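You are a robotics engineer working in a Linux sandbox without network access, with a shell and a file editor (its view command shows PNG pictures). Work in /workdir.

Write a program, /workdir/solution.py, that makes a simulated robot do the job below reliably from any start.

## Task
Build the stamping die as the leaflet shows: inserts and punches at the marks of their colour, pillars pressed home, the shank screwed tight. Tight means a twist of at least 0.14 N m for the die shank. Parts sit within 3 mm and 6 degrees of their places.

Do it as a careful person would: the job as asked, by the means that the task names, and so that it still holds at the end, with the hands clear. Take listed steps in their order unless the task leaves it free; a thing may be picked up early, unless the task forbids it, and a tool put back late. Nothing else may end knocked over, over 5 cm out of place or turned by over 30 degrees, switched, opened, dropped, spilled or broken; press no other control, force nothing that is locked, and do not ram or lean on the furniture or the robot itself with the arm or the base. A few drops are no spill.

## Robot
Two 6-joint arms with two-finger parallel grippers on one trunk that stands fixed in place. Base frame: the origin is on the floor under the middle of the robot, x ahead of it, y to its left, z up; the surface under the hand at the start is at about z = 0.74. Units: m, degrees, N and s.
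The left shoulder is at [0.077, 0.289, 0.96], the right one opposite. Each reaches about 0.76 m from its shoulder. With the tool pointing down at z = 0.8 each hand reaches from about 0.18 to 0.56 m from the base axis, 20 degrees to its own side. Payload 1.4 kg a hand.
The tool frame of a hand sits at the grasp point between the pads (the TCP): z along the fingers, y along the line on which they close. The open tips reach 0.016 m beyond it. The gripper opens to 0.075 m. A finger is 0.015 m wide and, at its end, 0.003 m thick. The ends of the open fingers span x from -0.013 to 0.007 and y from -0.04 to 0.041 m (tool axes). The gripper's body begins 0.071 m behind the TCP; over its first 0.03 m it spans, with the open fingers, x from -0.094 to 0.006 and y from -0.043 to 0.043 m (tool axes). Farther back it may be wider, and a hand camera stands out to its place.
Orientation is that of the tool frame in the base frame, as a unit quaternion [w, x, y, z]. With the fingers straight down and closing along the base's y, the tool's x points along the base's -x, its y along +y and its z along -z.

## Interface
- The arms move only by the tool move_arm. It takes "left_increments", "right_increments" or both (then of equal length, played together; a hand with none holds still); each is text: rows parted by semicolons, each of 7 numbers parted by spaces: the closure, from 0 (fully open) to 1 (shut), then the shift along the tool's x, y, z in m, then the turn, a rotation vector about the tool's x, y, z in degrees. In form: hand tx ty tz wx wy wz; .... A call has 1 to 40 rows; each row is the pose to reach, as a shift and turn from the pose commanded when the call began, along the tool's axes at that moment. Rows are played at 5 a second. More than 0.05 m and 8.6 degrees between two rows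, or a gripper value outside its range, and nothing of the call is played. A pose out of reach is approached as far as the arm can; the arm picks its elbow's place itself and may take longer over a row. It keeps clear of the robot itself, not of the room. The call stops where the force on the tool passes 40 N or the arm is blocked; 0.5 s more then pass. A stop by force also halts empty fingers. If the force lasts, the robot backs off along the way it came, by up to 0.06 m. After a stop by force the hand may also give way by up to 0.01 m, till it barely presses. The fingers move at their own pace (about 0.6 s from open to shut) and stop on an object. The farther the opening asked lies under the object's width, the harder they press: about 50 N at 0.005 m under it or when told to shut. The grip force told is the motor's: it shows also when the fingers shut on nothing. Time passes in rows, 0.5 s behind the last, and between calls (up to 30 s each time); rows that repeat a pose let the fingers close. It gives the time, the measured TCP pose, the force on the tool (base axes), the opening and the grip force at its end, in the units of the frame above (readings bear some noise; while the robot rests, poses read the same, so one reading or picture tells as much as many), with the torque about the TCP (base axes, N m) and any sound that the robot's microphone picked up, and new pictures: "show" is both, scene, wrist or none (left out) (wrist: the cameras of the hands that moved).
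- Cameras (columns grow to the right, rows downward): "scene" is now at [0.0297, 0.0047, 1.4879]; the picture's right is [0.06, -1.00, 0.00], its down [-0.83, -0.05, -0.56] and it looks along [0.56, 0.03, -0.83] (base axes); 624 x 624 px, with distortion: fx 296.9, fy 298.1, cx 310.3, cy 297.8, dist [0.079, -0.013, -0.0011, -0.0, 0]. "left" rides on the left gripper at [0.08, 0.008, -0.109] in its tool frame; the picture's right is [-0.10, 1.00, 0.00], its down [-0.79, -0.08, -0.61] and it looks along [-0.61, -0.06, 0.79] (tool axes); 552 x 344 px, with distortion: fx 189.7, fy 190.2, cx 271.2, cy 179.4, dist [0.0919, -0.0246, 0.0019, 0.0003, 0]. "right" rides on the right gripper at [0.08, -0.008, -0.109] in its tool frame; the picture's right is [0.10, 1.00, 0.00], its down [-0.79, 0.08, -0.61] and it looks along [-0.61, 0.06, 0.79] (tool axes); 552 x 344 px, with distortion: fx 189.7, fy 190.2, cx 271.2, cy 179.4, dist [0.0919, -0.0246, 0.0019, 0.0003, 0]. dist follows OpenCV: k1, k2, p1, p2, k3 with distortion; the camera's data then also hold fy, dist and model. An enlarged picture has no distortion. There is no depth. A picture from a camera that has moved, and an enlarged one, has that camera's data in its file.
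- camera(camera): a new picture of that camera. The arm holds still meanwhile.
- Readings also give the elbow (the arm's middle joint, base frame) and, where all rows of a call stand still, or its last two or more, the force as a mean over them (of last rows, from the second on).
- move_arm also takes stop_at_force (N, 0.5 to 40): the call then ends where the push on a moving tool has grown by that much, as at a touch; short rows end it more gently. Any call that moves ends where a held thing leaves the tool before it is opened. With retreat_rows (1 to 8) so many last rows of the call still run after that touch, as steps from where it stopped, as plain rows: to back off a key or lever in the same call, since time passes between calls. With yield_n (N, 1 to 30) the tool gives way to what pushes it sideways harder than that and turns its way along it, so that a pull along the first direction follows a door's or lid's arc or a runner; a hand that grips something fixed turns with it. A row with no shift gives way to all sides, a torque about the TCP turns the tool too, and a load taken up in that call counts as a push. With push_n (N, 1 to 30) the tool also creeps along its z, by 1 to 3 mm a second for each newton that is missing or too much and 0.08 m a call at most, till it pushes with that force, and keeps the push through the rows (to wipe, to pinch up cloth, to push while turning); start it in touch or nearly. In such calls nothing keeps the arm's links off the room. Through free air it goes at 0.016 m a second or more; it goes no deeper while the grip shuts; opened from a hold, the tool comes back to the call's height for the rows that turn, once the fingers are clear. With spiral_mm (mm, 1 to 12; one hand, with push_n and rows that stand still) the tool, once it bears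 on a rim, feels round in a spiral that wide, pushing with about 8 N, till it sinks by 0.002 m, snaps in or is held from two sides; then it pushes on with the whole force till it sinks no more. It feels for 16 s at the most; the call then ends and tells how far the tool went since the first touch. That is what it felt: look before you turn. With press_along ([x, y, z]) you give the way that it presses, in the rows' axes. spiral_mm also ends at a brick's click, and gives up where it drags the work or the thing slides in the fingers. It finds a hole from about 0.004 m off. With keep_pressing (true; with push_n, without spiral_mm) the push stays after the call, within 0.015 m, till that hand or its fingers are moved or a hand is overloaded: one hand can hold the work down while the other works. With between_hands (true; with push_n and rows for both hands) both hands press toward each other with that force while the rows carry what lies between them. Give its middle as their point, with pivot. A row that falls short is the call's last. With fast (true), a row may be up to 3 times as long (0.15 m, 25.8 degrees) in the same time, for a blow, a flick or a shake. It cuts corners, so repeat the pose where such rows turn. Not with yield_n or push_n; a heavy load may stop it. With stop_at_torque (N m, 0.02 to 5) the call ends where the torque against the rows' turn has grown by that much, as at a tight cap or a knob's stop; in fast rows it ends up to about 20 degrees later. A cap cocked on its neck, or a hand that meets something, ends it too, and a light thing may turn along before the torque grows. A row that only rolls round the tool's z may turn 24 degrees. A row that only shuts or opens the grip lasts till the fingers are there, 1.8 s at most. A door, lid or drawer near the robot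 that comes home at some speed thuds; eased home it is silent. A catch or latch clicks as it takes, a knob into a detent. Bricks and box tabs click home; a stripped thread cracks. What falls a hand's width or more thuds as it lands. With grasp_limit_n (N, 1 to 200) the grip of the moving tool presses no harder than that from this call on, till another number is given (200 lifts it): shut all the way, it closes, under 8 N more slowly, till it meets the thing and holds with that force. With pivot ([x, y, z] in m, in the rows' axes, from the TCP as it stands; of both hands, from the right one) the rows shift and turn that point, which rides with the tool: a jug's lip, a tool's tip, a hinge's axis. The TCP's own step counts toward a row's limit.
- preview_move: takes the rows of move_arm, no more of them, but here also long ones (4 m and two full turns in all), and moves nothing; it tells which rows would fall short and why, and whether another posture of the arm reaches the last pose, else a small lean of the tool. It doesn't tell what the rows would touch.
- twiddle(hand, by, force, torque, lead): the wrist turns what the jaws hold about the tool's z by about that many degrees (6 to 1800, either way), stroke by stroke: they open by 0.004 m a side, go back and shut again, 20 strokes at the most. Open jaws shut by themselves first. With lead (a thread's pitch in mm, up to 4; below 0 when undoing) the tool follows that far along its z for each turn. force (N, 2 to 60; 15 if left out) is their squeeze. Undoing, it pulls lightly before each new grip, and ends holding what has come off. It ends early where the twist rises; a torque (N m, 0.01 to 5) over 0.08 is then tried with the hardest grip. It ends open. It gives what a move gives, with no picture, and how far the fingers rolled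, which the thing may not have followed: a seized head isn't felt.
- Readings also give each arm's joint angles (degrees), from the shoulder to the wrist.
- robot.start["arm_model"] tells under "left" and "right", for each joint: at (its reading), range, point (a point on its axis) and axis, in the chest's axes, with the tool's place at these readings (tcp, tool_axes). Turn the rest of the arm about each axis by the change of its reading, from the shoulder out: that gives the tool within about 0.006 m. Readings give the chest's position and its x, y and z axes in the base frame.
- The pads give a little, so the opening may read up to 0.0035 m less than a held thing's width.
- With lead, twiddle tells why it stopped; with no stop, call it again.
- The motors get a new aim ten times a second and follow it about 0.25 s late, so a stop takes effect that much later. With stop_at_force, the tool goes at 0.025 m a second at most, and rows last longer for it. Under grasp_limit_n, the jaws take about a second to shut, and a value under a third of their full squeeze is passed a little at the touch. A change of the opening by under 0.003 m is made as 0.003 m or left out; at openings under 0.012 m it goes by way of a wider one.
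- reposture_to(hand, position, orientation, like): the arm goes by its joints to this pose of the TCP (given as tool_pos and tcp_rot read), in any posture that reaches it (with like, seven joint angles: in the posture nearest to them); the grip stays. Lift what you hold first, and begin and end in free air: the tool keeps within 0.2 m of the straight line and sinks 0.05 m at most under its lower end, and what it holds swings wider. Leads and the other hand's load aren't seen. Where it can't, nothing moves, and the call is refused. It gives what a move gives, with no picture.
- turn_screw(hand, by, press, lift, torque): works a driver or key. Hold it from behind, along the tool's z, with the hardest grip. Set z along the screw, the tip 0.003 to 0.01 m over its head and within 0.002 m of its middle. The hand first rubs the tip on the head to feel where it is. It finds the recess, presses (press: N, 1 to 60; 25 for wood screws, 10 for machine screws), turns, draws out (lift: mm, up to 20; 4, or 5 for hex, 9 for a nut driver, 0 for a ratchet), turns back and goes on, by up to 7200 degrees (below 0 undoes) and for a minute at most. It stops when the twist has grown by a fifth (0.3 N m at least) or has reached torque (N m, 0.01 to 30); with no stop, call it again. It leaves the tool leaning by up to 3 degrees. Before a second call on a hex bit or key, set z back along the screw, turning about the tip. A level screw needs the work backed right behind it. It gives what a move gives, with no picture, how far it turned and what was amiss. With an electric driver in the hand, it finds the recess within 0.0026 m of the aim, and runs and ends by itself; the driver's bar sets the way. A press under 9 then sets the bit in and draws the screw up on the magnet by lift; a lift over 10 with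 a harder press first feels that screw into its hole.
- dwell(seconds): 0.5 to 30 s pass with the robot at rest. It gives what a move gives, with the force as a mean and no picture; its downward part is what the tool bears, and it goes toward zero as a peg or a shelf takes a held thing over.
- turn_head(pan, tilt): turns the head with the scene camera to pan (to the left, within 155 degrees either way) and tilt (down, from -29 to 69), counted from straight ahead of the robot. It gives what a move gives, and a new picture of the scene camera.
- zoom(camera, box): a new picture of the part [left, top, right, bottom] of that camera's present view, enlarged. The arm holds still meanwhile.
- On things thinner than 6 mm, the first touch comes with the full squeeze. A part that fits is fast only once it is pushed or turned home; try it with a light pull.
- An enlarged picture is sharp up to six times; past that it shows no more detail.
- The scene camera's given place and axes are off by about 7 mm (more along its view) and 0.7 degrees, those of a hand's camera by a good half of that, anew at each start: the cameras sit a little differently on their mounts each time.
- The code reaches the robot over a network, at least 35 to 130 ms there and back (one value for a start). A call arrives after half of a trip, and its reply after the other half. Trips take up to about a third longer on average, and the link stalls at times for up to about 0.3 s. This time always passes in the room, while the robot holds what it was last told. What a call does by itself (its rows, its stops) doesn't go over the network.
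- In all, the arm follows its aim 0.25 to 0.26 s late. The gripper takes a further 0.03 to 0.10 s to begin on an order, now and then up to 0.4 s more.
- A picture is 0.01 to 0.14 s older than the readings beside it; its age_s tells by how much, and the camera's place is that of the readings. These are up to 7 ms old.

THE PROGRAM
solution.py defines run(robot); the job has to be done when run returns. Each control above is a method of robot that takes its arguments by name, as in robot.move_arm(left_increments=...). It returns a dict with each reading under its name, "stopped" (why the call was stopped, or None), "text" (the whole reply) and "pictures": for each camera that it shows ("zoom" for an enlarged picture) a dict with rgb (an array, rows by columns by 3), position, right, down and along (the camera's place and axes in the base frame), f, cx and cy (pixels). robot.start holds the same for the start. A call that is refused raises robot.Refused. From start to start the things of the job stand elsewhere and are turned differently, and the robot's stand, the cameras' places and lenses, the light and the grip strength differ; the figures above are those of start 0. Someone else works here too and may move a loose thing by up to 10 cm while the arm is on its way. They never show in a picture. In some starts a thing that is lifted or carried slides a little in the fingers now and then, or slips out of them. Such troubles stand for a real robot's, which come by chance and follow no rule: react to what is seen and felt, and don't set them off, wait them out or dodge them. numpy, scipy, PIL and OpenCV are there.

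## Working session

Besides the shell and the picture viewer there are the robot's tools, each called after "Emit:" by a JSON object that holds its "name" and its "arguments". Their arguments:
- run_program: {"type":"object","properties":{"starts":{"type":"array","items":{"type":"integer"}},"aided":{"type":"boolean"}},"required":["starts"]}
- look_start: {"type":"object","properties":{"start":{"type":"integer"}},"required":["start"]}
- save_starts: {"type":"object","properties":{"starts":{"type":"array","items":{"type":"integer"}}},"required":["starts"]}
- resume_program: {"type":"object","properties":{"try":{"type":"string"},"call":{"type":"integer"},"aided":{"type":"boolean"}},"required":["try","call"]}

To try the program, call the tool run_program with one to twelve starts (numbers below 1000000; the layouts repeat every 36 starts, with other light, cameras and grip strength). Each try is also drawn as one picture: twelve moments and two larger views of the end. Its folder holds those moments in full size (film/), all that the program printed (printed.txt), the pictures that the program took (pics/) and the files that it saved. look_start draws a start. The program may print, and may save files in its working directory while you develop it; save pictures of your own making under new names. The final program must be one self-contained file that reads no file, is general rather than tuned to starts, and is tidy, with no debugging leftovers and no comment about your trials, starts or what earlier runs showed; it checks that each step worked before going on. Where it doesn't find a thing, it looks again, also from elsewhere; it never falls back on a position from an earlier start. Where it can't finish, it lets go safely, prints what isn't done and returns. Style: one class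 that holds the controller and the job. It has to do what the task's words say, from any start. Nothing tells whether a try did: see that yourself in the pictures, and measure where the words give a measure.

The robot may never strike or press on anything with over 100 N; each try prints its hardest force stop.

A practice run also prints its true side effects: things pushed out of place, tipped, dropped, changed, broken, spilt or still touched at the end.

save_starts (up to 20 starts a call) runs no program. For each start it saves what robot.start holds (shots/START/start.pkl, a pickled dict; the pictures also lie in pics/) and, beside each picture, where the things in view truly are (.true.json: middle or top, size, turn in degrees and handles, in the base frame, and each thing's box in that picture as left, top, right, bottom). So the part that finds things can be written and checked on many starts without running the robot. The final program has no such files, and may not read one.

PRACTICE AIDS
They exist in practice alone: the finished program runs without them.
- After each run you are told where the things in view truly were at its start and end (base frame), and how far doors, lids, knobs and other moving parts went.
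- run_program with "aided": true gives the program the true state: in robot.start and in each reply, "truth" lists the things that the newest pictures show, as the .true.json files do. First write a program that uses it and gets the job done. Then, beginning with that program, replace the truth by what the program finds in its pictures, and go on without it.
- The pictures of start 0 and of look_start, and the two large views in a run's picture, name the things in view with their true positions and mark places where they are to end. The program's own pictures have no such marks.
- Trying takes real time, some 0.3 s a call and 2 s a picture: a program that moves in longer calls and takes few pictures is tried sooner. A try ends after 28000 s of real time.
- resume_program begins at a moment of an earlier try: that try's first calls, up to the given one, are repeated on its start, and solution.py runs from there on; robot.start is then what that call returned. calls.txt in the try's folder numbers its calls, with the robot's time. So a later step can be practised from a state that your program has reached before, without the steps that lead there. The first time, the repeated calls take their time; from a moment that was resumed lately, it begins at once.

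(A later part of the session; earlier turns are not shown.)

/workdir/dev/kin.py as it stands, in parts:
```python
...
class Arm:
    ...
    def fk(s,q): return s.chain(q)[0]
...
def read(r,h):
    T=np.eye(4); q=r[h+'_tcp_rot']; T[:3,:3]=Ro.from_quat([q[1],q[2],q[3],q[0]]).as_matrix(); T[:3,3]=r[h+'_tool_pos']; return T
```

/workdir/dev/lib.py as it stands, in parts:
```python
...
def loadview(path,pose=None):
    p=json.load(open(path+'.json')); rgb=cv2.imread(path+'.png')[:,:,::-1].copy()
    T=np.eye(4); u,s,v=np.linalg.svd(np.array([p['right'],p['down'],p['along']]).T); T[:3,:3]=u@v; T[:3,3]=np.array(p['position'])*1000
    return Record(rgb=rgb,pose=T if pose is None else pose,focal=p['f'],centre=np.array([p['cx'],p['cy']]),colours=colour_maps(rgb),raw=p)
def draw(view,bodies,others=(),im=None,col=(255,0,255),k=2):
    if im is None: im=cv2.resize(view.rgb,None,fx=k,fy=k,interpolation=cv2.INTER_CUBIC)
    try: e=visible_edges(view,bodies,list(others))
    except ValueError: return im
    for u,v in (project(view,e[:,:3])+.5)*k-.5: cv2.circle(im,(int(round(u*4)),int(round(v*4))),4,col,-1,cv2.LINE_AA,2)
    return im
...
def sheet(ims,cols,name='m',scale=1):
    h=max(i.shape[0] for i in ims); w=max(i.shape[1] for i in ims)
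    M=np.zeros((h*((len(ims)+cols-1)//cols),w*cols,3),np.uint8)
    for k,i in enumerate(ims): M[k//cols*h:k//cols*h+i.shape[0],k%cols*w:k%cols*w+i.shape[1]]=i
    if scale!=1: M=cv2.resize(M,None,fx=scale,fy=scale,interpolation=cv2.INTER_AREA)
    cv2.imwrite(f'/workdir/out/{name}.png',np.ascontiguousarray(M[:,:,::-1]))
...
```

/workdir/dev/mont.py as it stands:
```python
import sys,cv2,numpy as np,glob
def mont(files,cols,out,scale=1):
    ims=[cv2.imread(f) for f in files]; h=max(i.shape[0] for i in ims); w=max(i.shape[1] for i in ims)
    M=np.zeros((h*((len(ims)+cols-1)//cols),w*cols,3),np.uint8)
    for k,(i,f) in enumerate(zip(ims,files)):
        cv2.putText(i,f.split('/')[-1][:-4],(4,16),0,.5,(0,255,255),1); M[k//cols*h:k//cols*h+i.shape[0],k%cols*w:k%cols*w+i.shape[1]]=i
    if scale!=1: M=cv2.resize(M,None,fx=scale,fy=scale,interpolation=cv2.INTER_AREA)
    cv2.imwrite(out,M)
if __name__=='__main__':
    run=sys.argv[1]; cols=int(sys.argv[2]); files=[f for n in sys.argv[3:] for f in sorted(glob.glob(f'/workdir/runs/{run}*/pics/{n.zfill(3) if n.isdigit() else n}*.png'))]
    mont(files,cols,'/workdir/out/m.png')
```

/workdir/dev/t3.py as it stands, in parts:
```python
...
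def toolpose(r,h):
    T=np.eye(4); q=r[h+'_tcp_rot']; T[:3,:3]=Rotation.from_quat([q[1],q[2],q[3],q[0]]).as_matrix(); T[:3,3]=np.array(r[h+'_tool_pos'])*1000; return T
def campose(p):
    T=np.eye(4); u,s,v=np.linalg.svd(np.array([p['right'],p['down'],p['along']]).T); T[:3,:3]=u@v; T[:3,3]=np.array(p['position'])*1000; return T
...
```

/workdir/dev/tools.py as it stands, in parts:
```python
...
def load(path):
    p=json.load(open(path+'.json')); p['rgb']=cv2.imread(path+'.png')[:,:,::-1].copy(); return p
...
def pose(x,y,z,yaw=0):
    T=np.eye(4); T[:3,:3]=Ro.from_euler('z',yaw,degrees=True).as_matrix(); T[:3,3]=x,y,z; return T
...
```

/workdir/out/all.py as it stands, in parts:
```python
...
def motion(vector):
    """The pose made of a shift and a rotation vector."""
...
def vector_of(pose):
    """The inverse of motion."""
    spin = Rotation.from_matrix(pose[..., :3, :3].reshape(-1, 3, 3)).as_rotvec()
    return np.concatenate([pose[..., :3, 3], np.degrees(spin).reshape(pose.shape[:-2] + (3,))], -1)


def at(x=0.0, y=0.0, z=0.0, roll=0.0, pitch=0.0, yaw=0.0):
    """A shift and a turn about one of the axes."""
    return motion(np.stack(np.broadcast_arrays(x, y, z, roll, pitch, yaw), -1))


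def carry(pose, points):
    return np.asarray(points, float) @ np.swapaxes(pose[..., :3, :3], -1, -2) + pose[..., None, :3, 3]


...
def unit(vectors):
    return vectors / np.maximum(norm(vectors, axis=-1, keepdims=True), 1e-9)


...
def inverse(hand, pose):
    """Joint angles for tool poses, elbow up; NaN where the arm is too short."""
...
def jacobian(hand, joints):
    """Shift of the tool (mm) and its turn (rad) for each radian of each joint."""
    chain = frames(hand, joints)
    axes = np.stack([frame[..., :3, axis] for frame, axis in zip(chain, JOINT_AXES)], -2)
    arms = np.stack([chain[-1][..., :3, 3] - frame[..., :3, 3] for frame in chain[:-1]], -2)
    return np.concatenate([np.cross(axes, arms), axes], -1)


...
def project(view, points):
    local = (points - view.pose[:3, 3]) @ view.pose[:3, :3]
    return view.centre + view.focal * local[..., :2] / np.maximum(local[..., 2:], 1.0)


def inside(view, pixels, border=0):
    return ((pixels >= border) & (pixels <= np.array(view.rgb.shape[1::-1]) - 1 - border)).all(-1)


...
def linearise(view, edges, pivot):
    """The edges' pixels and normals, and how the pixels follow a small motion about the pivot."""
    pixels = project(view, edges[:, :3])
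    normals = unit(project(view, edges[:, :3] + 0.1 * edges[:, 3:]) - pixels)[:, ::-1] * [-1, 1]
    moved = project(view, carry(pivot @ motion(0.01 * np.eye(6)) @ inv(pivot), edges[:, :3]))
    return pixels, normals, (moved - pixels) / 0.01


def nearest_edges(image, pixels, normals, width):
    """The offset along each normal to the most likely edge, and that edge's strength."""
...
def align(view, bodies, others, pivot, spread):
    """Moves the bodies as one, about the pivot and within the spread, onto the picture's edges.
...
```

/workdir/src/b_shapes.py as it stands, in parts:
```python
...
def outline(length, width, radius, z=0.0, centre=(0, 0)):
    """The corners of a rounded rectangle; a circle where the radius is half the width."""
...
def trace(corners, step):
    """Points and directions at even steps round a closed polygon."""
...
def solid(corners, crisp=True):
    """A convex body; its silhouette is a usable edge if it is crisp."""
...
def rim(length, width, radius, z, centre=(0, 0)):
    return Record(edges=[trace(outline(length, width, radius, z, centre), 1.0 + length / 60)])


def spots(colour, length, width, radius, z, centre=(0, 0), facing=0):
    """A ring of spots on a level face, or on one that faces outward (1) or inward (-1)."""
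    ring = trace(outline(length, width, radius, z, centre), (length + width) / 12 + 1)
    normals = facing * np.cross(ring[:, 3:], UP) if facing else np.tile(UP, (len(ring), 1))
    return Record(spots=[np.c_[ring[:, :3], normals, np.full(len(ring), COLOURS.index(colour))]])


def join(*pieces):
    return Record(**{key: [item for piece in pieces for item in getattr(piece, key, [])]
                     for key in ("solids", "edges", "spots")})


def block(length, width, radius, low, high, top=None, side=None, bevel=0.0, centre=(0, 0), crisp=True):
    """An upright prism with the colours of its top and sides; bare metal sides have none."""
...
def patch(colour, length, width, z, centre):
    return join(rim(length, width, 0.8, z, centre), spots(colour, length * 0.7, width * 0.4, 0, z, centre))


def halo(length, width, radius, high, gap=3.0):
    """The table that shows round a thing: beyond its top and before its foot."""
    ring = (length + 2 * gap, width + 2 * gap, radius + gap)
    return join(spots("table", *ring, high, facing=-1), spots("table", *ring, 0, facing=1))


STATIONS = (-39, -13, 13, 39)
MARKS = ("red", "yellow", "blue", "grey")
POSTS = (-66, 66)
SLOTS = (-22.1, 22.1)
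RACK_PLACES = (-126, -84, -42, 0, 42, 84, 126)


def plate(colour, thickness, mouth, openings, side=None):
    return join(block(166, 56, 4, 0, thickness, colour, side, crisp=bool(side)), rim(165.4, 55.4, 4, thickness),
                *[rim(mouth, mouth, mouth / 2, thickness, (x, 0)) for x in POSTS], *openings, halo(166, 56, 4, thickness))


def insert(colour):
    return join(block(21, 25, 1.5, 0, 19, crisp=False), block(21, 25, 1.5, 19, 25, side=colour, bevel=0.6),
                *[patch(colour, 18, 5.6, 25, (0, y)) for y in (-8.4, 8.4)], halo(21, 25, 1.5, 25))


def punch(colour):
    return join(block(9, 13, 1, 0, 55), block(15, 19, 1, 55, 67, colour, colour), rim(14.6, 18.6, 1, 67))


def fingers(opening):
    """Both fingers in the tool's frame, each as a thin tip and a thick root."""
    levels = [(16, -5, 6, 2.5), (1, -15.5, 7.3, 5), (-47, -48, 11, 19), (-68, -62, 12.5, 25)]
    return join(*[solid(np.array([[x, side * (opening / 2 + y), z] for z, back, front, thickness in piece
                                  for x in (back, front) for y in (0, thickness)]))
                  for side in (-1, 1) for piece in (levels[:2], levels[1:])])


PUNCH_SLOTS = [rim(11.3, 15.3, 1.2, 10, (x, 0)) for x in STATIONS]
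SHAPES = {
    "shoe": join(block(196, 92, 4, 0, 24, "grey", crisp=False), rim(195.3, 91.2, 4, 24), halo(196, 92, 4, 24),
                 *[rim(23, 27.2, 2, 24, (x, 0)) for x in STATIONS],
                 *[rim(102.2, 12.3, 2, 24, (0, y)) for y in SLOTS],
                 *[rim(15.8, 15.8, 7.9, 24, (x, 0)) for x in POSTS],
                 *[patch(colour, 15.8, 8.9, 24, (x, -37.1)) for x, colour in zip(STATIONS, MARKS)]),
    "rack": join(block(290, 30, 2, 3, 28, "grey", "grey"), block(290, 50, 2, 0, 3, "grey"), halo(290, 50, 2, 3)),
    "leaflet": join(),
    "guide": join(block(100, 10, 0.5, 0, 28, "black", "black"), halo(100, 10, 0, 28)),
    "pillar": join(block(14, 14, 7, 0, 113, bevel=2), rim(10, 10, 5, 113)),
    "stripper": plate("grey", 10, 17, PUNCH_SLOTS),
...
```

View /workdir/out/m.png

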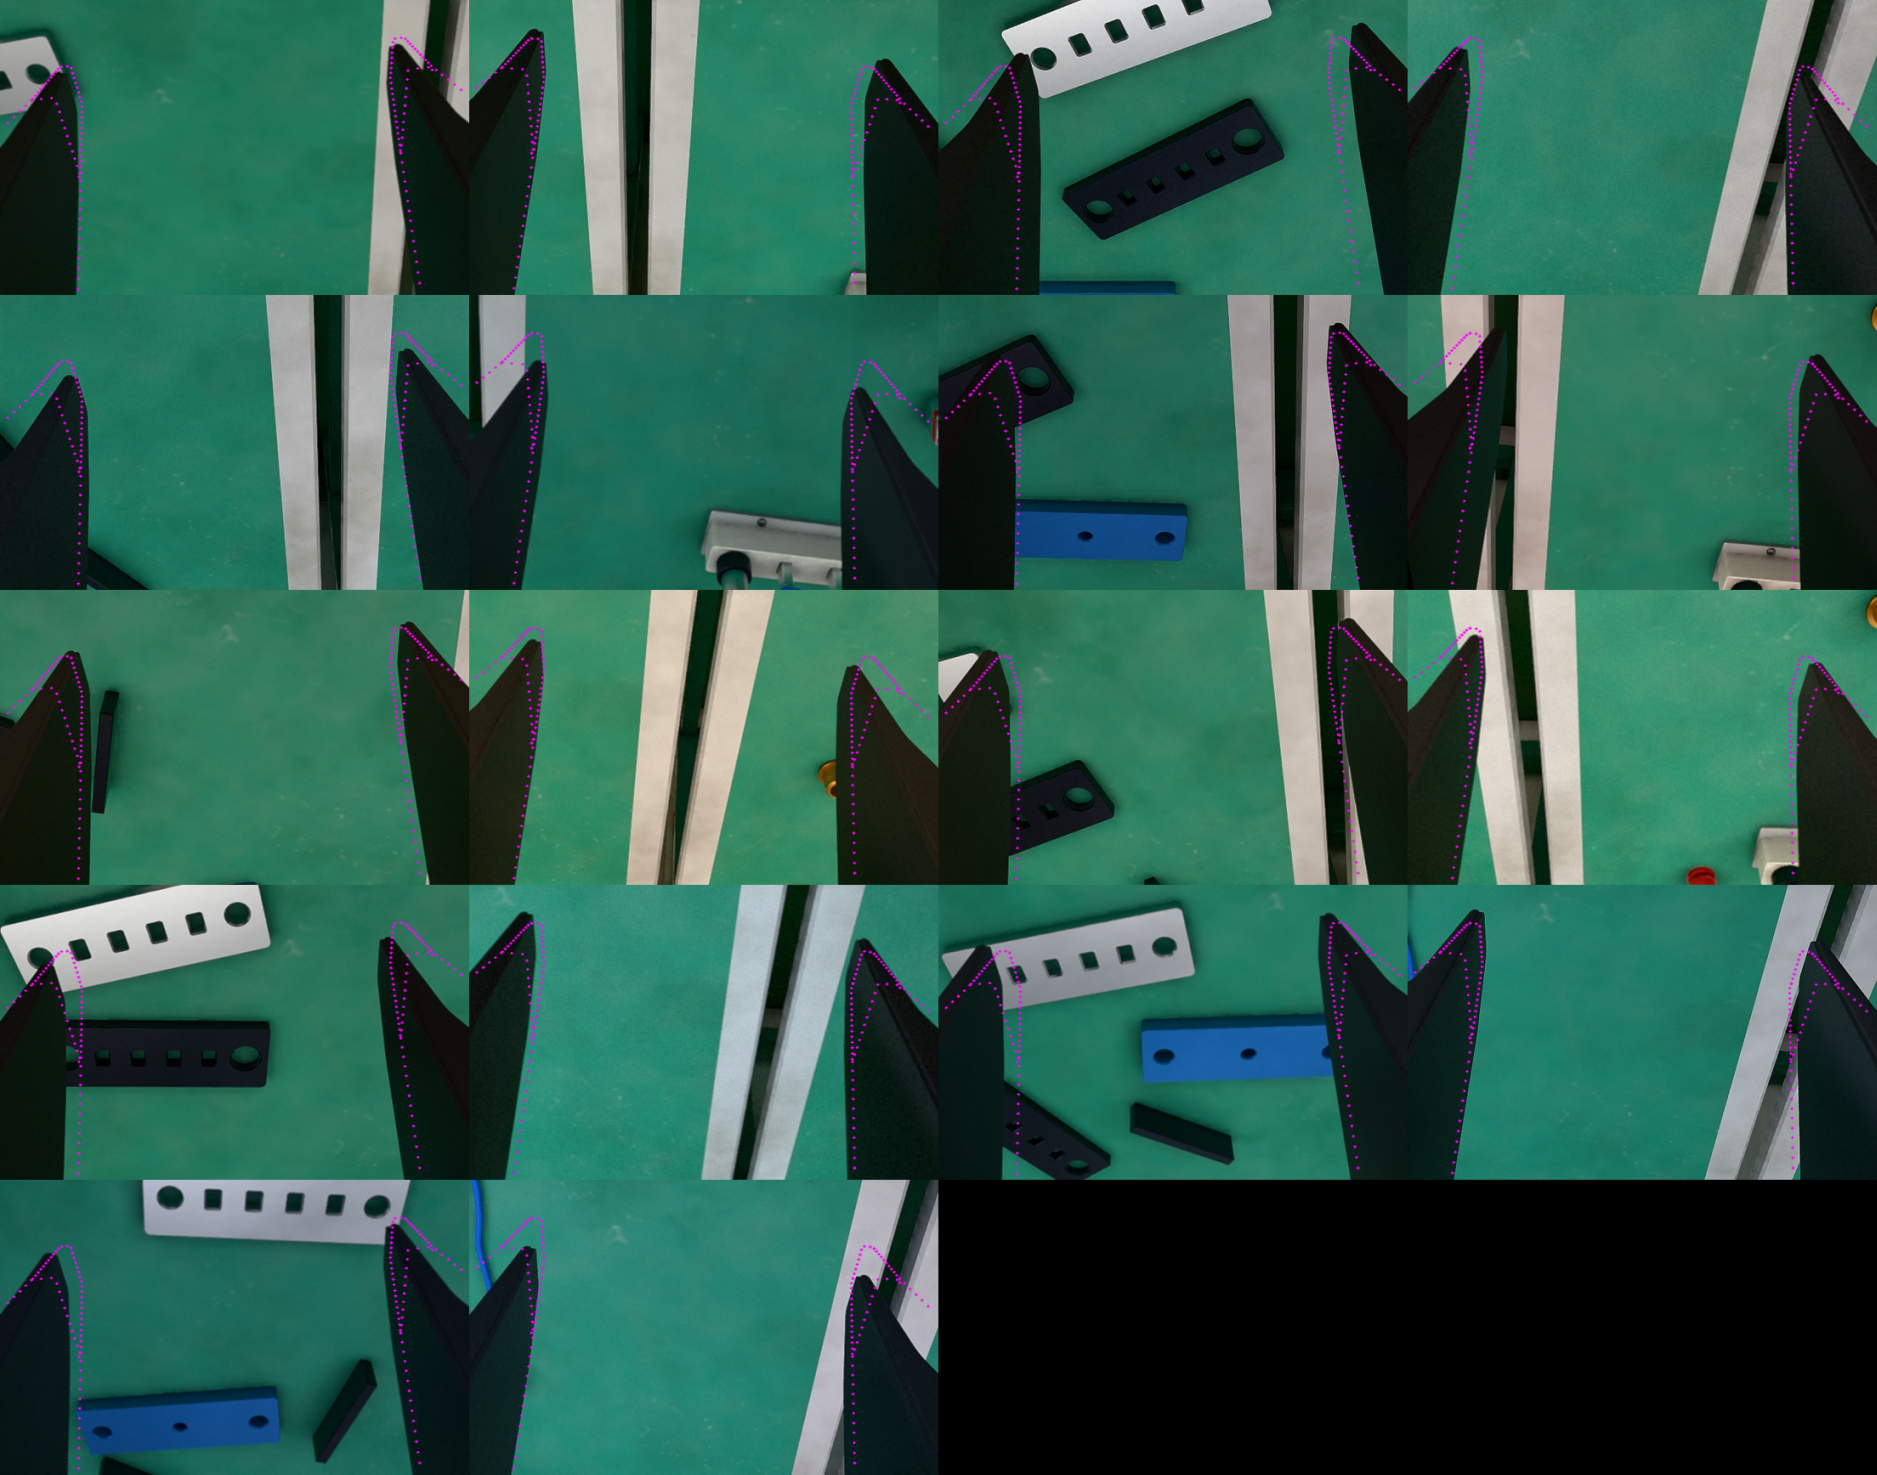

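```bash
cd /workdir/dev; cat > t4.py <<'E'
from tune import *; from t3 import M,toolpose,campose
def poly(p,op,side):
    P=np.array([[p['xr2'],0,-25],[p['xr0'],0,p['zr0']],[p['xf0'],0,p['z0']],[p['xf0'],p['t0'],p['z0']],[p['xf1'],p['t1'],p['z1']],[p['xf2'],p['t2'],-40]],float)
    P[:,1]=side*(P[:,1]+op/2); return P
def build(p,op):
    E=[]
    for s in(-1,1):
        P=poly(p,op,s)
        for a,b in zip(P,P[1:]):
            n=max(int(norm(b-a)/1.0),2); E.append(np.c_[a+np.outer((np.arange(n)+.5)/n,b-a),np.tile(unit(b-a),(n,1))])
    return Record(solids=[],edges=E,spots=[])
p=dict(xr2=-32,xr0=-5,zr0=15,xf0=6,z0=15,t0=2.,xf1=7.3,t1=4.,z1=2,xf2=11,t2=15)
names=list(p); views=[]
for n,op in((5,74.9),(7,74.9),(9,53),(10,53),(12,30),(13,30),(15,11),(16,11)): views.append((loadview(f'/workdir/runs/006_start0/pics/{n:03d}_zoom',M['right']),op,0))
g=1
for s in range(9):
    d=pickle.load(open(f'/workdir/shots/{s}/start.pkl','rb'))
    for n,h in((7,'left'),(8,'right')):
        v=loadview(f'/workdir/runs/008_start{s}/pics/{n:03d}_zoom',inv(toolpose(d,h))@campose(d['pictures'][h]))
        if (s,h)==(0,'right'):
            for w in views[:8]: w[0].pose=v.pose
            views.append((v,74.9,0))
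        else: views.append((v,74.9,g)); g+=1
sp=np.array([3,3,3,.4,.4,.4]); S=np.zeros((g,6)); piv=lambda v:at(*v.pose[:3,3])
for v,op,k in views[8:]:
    r=align(v,[(build(p,op),np.eye(4))],[],piv(v),sp); S[k]=vector_of(inv(piv(v))@r.move@piv(v))
x=np.array([p[n] for n in names],float); x0=x.copy()
for w in(1.5,1,.7,.5,.35,.25,.2):
    Mt=[]
    for v,op,k in views:
        Q=piv(v)@motion(S[k])@inv(piv(v)); pp=dict(zip(names,x)); L=[]
        for s in(-1,1):
            P=carry(Q,poly(pp,op,s))
            for j,(a,b) in enumerate(zip(P,P[1:])):
                n=max(int(norm(b-a)/1.),2); e=np.c_[a+np.outer((np.arange(n)+.5)/n,b-a),np.tile(unit(b-a),(n,1))]
                px,nn,_=linearise(v,e,Q); o,st=nearest_edges(cv2.GaussianBlur(v.rgb.astype(np.float32),(0,0),.7),px,nn,max(w*v.focal/130,.7)); ok=(st>.6)&inside(v,px,4)
                L.append((s,j,(px+o[:,None]*nn)[ok]))
        Mt.append(L)
    def f(y):
        pp=dict(zip(names,y)); r=[(y[:len(names)]-x0)*.03]; s6=y[len(names):].reshape(-1,6); r.append((s6/sp*.4).ravel())
        for (v,op,k),L in zip(views,Mt):
            Q=piv(v)@motion(s6[k])@inv(piv(v)); U={s:project(v,carry(Q,poly(pp,op,s))) for s in(-1,1)}
            for s,j,q in L:
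                d=unit(U[s][j+1]-U[s][j]); r.append(((q-U[s][j])@[d[1],-d[0]])*130/v.focal)
        return np.concatenate(r)
    y=np.r_[x,S.ravel()]
    for _ in range(2):
        r0=f(y); J=np.array([(f(y+d)-r0)/.01 for d in np.eye(len(y))*.01]).T; W=1/(1+(r0/w*2)**2); W[:len(y)]=1
        y=y-np.linalg.solve(J.T*W@J,J.T@(W*r0))
    x=y[:len(names)]; S=y[len(names):].reshape(-1,6)
pp={n:round(float(a),2) for n,a in zip(names,x)}; print(pp,np.median(abs(f(y)))); print(S,S.mean(0),S.std(0))
sheet([draw(v,[(build(pp,op),piv(v)@motion(S[k])@inv(piv(v)))]) for v,op,k in [views[i] for i in(0,1,2,4,6,7,10,13,16)]],3,scale=.6)
E
time python3 t4.py
```

```text
{'xr2': -35.53, 'xr0': -6.68, 'zr0': 14.85, 'xf0': 6.0, 'z0': 15.06, 't0': 2.72, 'xf1': 6.09, 't1': 7.48, 'z1': -12.15, 'xf2': 6.04, 't2': 19.13} 0.050716919499410304
[[ 4.44  0.1  -2.94  0.02  0.07 -0.08]
 [ 0.13 -0.41 -0.01 -0.01  0.01  0.1 ]
 [ 1.33  4.23  1.92 -0.06 -0.03 -0.19]
 [ 1.22 -0.29 -3.92  0.06 -0.13  0.05]
 [-2.24  0.23 -0.93 -0.11 -0.09  0.08]
 [-9.65  0.26  3.28  0.01 -0.15  0.14]
 [ 2.33 -0.14  0.41  0.23  0.1  -0.16]
 [-1.95  4.3   8.63 -0.09  0.27 -0.02]
 [ 0.45  2.3   1.95  0.03  0.04 -0.17]
 [-5.32 -1.34  6.    0.33 -0.24 -0.09]
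 [ 6.49 -0.37 -5.77  0.07  0.01 -0.05]
 [-1.07  0.96 -1.86  0.06 -0.01 -0.05]
 [-0.82 -2.87 -2.49 -0.01  0.05  0.14]
 [ 2.19 -2.37  1.85  0.33  0.06 -0.15]
 [ 3.81 -3.43 -1.43  0.34  0.12 -0.08]
 [ 2.36  1.18 -0.08 -0.06  0.1   0.09]
 [-0.2  -1.8  -2.68  0.06  0.01  0.01]
 [-4.05 -0.78 -2.57 -0.12 -0.19  0.24]] [-0.03 -0.01 -0.03  0.06 -0.   -0.01] [3.68 2.05 3.46 0.15 0.12 0.12]
real	0m10.772s
user	0m13.165s
sys	0m0.288s
```

View /workdir/out/m.png

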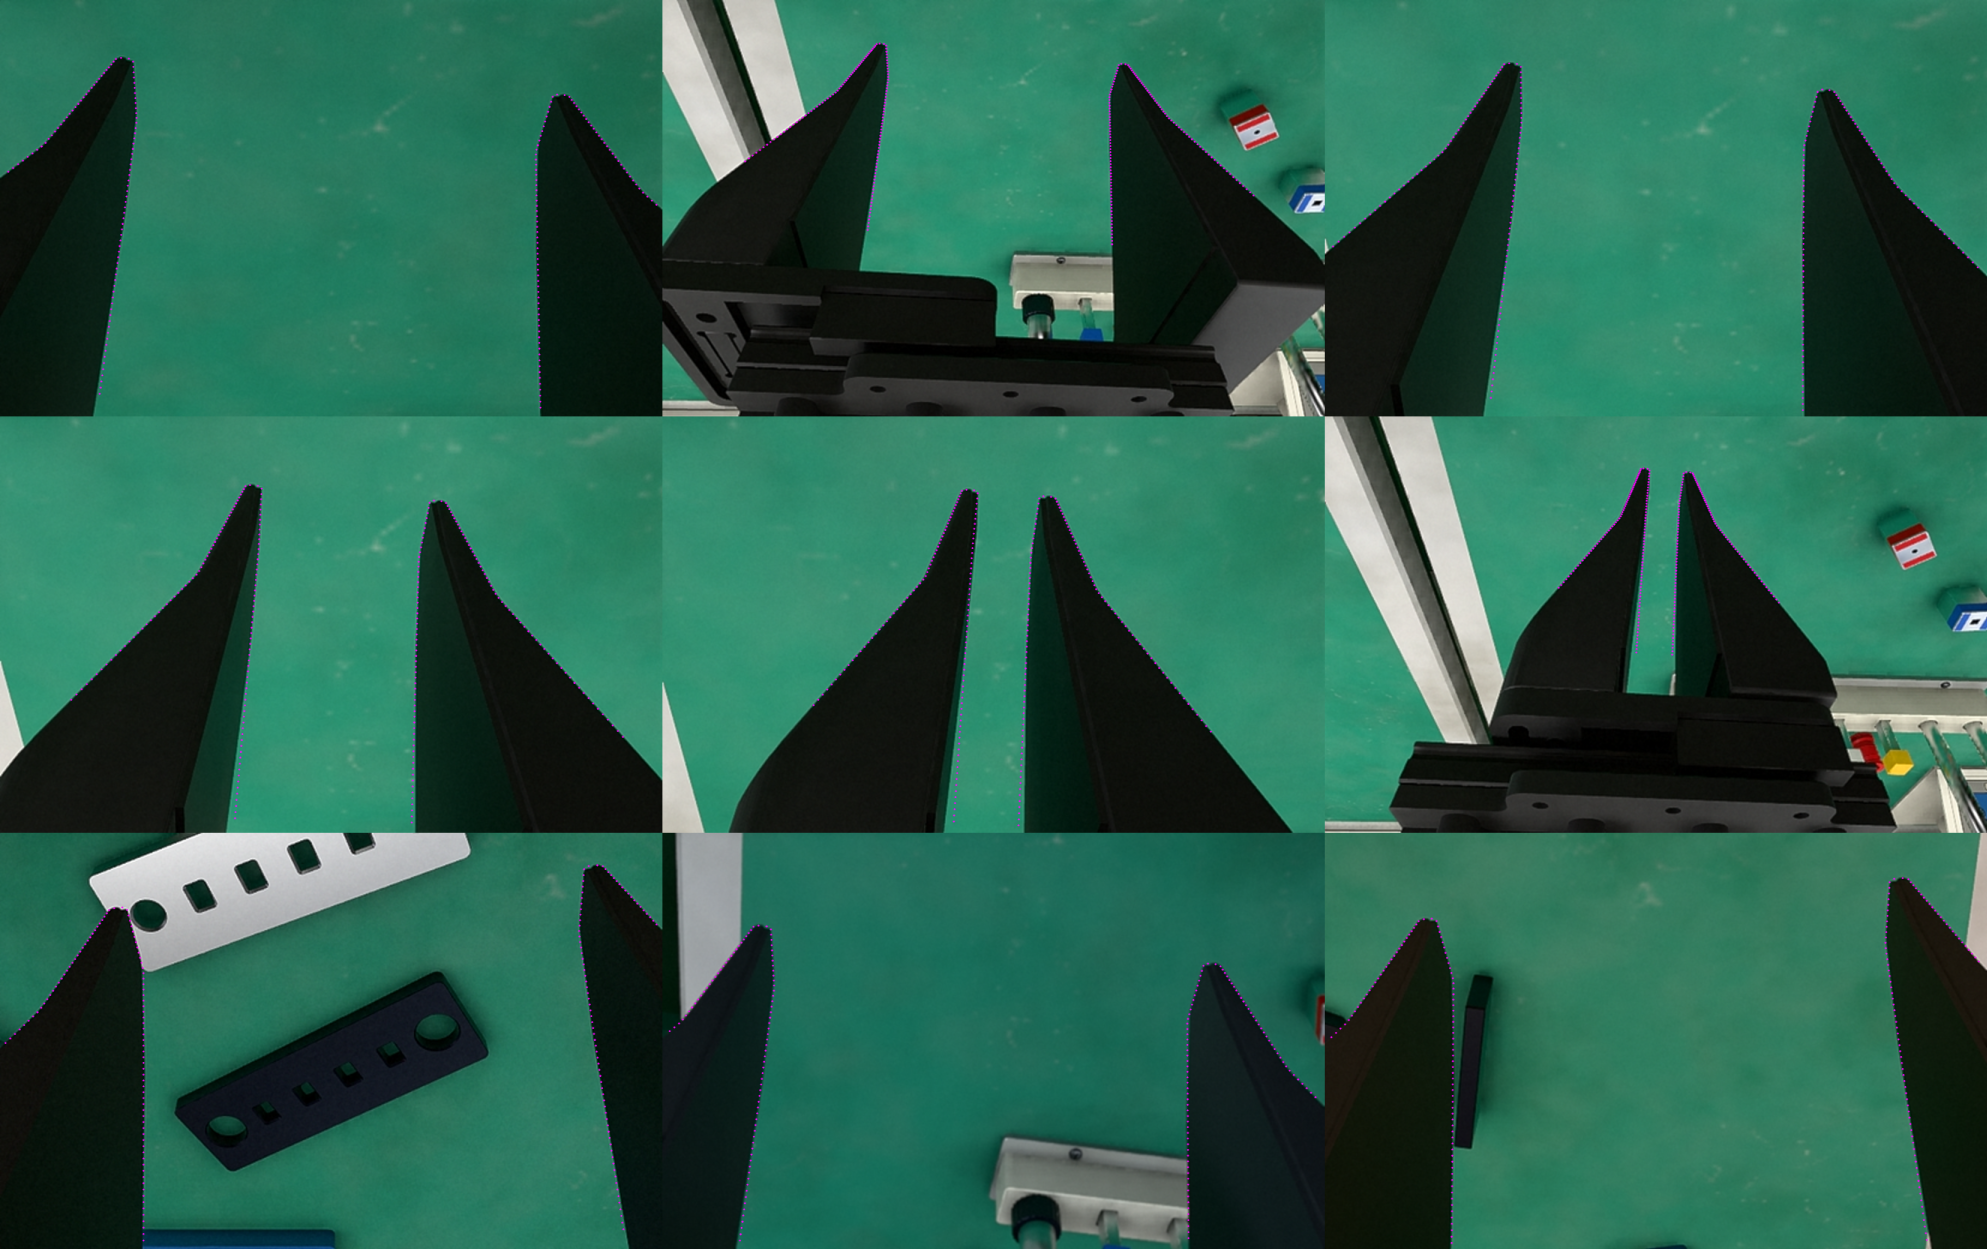

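```bash
cd /workdir/dev; cat > t5.py <<'E'
from lib import *
v=loadview('/workdir/runs/003_start0/pics/003_zoom')
px=np.array([[41,432],[509,427],[512,85],[5,88]],float)
def f(p):
    B=at(p[0],p[1],740,yaw=p[2])@at(pitch=p[3]); C=carry(B,[[0,p[4]/2,0],[0,-p[4]/2,0],[0,-p[4]/2,p[5]],[0,p[4]/2,p[5]]]); return (project(v,C)-px).ravel()
s=least_squares(f,[680,100,0,15,420,300]); print(s.x,s.fun)
E
python3 t5.py
cd /workdir/src; python3 - <<'E'
s=open('b_shapes.py').read()
a=s.index('STATIONS = ')
s=s[:a]+'''STATIONS = (-39, -13, 13, 39)
MARKS = ("red", "yellow", "blue", "grey")
MARK_ROW = -37.1
POSTS = (-66, 66)
SLOTS = (-22.1, 22.1)
RACK_PLACES = (-126, -84, -42, 0, 42, 84, 126)
FINGER = np.array([(15, -6.7, 2.7), (-12.2, -26.3, 7.5), (-40, -46, 19), (-68, -66, 25)])  # z, back edge, thickness


def plate(colour, thickness, mouth, openings, side=None):
    return join(block(166, 56, 4, 0, thickness, colour, side, crisp=bool(side)), rim(165.4, 55.4, 4, thickness),
                *[rim(mouth, mouth, mouth / 2, thickness, (x, 0)) for x in POSTS], *openings, halo(166, 56, 4, thickness))


def insert(colour):
    return join(block(21, 25, 1.2, 0, 17, crisp=False), block(21, 25, 1.2, 17, 25, side=colour, bevel=0.6),
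                *[patch(colour, 19, 5.3, 25, (0, y)) for y in (-8.9, 8.9)], halo(21, 25, 1.2, 25))


def punch(colour):
    return join(block(9, 13, 1, 0, 55, crisp=False), block(15, 19, 1, 55, 67, colour, colour, bevel=0.3))


def fingers(opening):
    """Both fingers in the tool's frame, each a thin tip on a thick root, with their outlines."""
    pieces = []
    for side in (-1, 1):
        def corner(level, back, outer):
            z, rear, thickness = FINGER[level]
            return [rear if back else 6, side * (opening / 2 + outer * thickness), z]

        for levels in ((0, 1), (1, 2, 3)):
            pieces.append(solid(np.array([corner(*key) for key in itertools.product(levels, (0, 1), (0, 1))]), False))
        line = [corner(*key) for key in ((1, 1, 0), (0, 1, 0), (0, 0, 0), (0, 0, 1), (1, 0, 1), (2, 0, 1))]
        pieces.append(Record(edges=[trace(np.array(line + line[-2:0:-1]), 2.0)]))
    return join(*pieces)


def leaflet():
    """A board that leans back from its lower edge, with the prop behind it."""
    board = at(pitch=-70) @ at(150, 0, 0)
    face = spots("grey", 292, 412, 0, 0).spots[0]
    face = np.c_[carry(board, face[:, :3]), face[:, 3:6] @ board[:3, :3].T, face[:, 6]]
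    corners = np.vstack([carry(board, outline(300, 420, 0)), outline(150, 420, 0, 0, (75, 0))])
    front = np.array([[x, y, 0, 0, 0, 1, 0] for x, y in [(-6, y) for y in range(-200, 201, 20)]
                      + [(x, y) for x in (-6, 0, 6) for y in (-216, 216)]])
    return join(solid(corners), Record(spots=[face, front]))


PUNCH_SLOTS = [rim(11.3, 15.3, 1.2, 10, (x, 0)) for x in STATIONS]
SHAPES = {
    "shoe": join(block(196, 92, 4, 0, 24, "grey", crisp=False), rim(195.3, 91.2, 4, 24), halo(196, 92, 4, 24),
                 *[rim(23, 27.2, 2, 24, (x, 0)) for x in STATIONS],
                 *[rim(102.2, 12.3, 2, 24, (0, y)) for y in SLOTS],
                 *[rim(15.8, 15.8, 7.9, 24, (x, 0)) for x in POSTS],
                 *[rim(15.8, 8.9, 0.8, 24, (x, MARK_ROW)) for x in STATIONS]),
    "rack": join(block(294, 30, 1.5, 4, 32, "grey", "grey", bevel=0.5), block(294, 46, 2, 0, 4), halo(294, 46, 2, 4)),
    "leaflet": leaflet(),
    "guide": join(block(100, 10, 0.5, 0, 28, "black", "black"), halo(100, 10, 0, 28)),
    "pillar": join(block(14, 14, 7, 0, 116, bevel=2), rim(10, 10, 5, 116)),
    "stripper": plate("grey", 10, 17, PUNCH_SLOTS),
    "holder": plate("black", 10, 23.5, PUNCH_SLOTS, "black"),
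    "top plate": plate("blue", 14, 17, [rim(12.8, 12.8, 6.4, 14)], "blue"),
    "spring": join(block(26, 26, 13, 0, 32, "red", "red"), rim(15.4, 15.4, 7.7, 32), halo(26, 26, 13, 32)),
    "bush": join(block(28, 28, 14, 0, 3.5, "bronze"), block(21, 21, 10.5, 3.5, 22, "bronze", bevel=1.2),
                 rim(15.4, 15.4, 7.7, 22), rim(28, 28, 14, 3.5), halo(28, 28, 14, 3.5)),
    "shank": join(block(10, 10, 5, 0, 12, crisp=False), block(27.5, 27.5, 13.75, 12, 29, side="black"),
                  block(20, 20, 10, 29, 51, bevel=1.5), rim(17, 17, 8.5, 51)),
    **{colour + " insert": insert(colour) for colour in MARKS},
    **{colour + " punch": punch(colour) for colour in MARKS},
}


'''
open('b_shapes.py','w').write(s)
E
cd /workdir; python3 dev/mont.py 008_start2 3 003 004 005; cp out/m.png out/m1.png
```

```text
[709.38 152.52   0.83  30.28 430.23 306.67] [-0.03 -0.14 -0.16  0.14  0.15 -0.31  0.03  0.31]
```

View /workdir/out/m1.png

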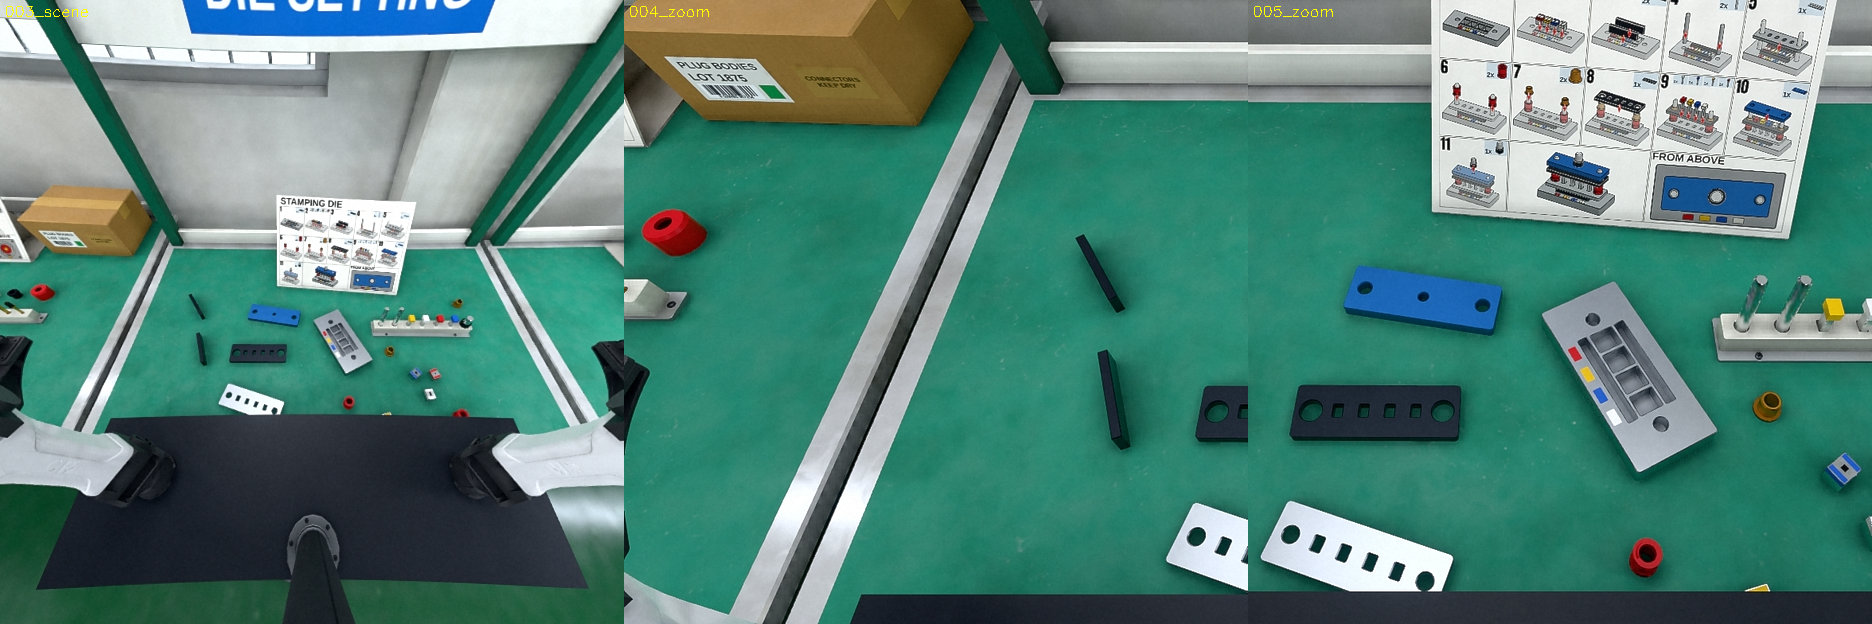

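```bash
cd /workdir/dev; cat > t6.py <<'E'
from lib import *; from t3 import toolpose,campose
import kin
D=[];Tq=[]
for s in range(9):
    log=pickle.load(open(f'/workdir/runs/008_start{s}/log.pkl','rb')); A=kin.Arm(log[0]['arm_model']['right'])
    for r in log:
        if 'qc' not in r: continue
        C=A.fk(r['qc']); C[:3,3]*=1000; qc=inverse('right',C); q=inverse('right',toolpose(r,'right'))
        J=jacobian('right',q); D.append(np.radians(qc-q)); Tq.append(J@np.r_[np.array(r['right_contact_force'])/1000,r['right_torque']])
D=np.array(D);Tq=np.array(Tq)
for j in range(6): print(j,np.polyfit(D[:,j],Tq[:,j],1),np.corrcoef(D[:,j],Tq[:,j])[0,1].round(2),np.degrees(D[:,j]).std().round(2),Tq[:,j].std().round(2))
p=json.load(open('/workdir/runs/008_start2/pics/003_scene.json')); T=campose(p)
K=np.array([[p['f'],0,p['cx']],[0,p['fy'],p['cy']],[0,0,1]])
px=np.array([[110,418],[515,418],[37,587],[588,587],[312,545],[135,472],[490,470]],float)
rays=np.c_[cv2.undistortPoints(px[:,None],K,np.array(p['dist'],float))[:,0],np.ones(len(px))]@T[:3,:3].T
for z in(0,760,893): print(z,(T[:3,3]+rays*((z-T[2,3])/rays[:,2:]))[:,:2].round().tolist())
E
python3 t6.py
```

```text
0 [-18.76  -0.01] -0.23 0.14 0.21
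1 [-2.9   0.06] -0.05 0.24 0.24
2 [-18.06   0.09] -0.18 0.24 0.41
3 [-5.2   0.07] -0.07 0.21 0.29
4 [5.47 0.01] 0.15 0.14 0.09
5 [-1.29 -0.  ] -0.1 0.15 0.03
0 [[333.0, 1010.0], [331.0, -1032.0], [-230.0, 1010.0], [-233.0, -1026.0], [-146.0, -7.0], [105.0, 798.0], [111.0, -821.0]]
760 [[179.0, 494.0], [178.0, -505.0], [-97.0, 495.0], [-98.0, -502.0], [-56.0, -3.0], [67.0, 391.0], [70.0, -402.0]]
893 [[152.0, 404.0], [151.0, -413.0], [-74.0, 404.0], [-75.0, -411.0], [-40.0, -3.0], [61.0, 319.0], [63.0, -329.0]]
```

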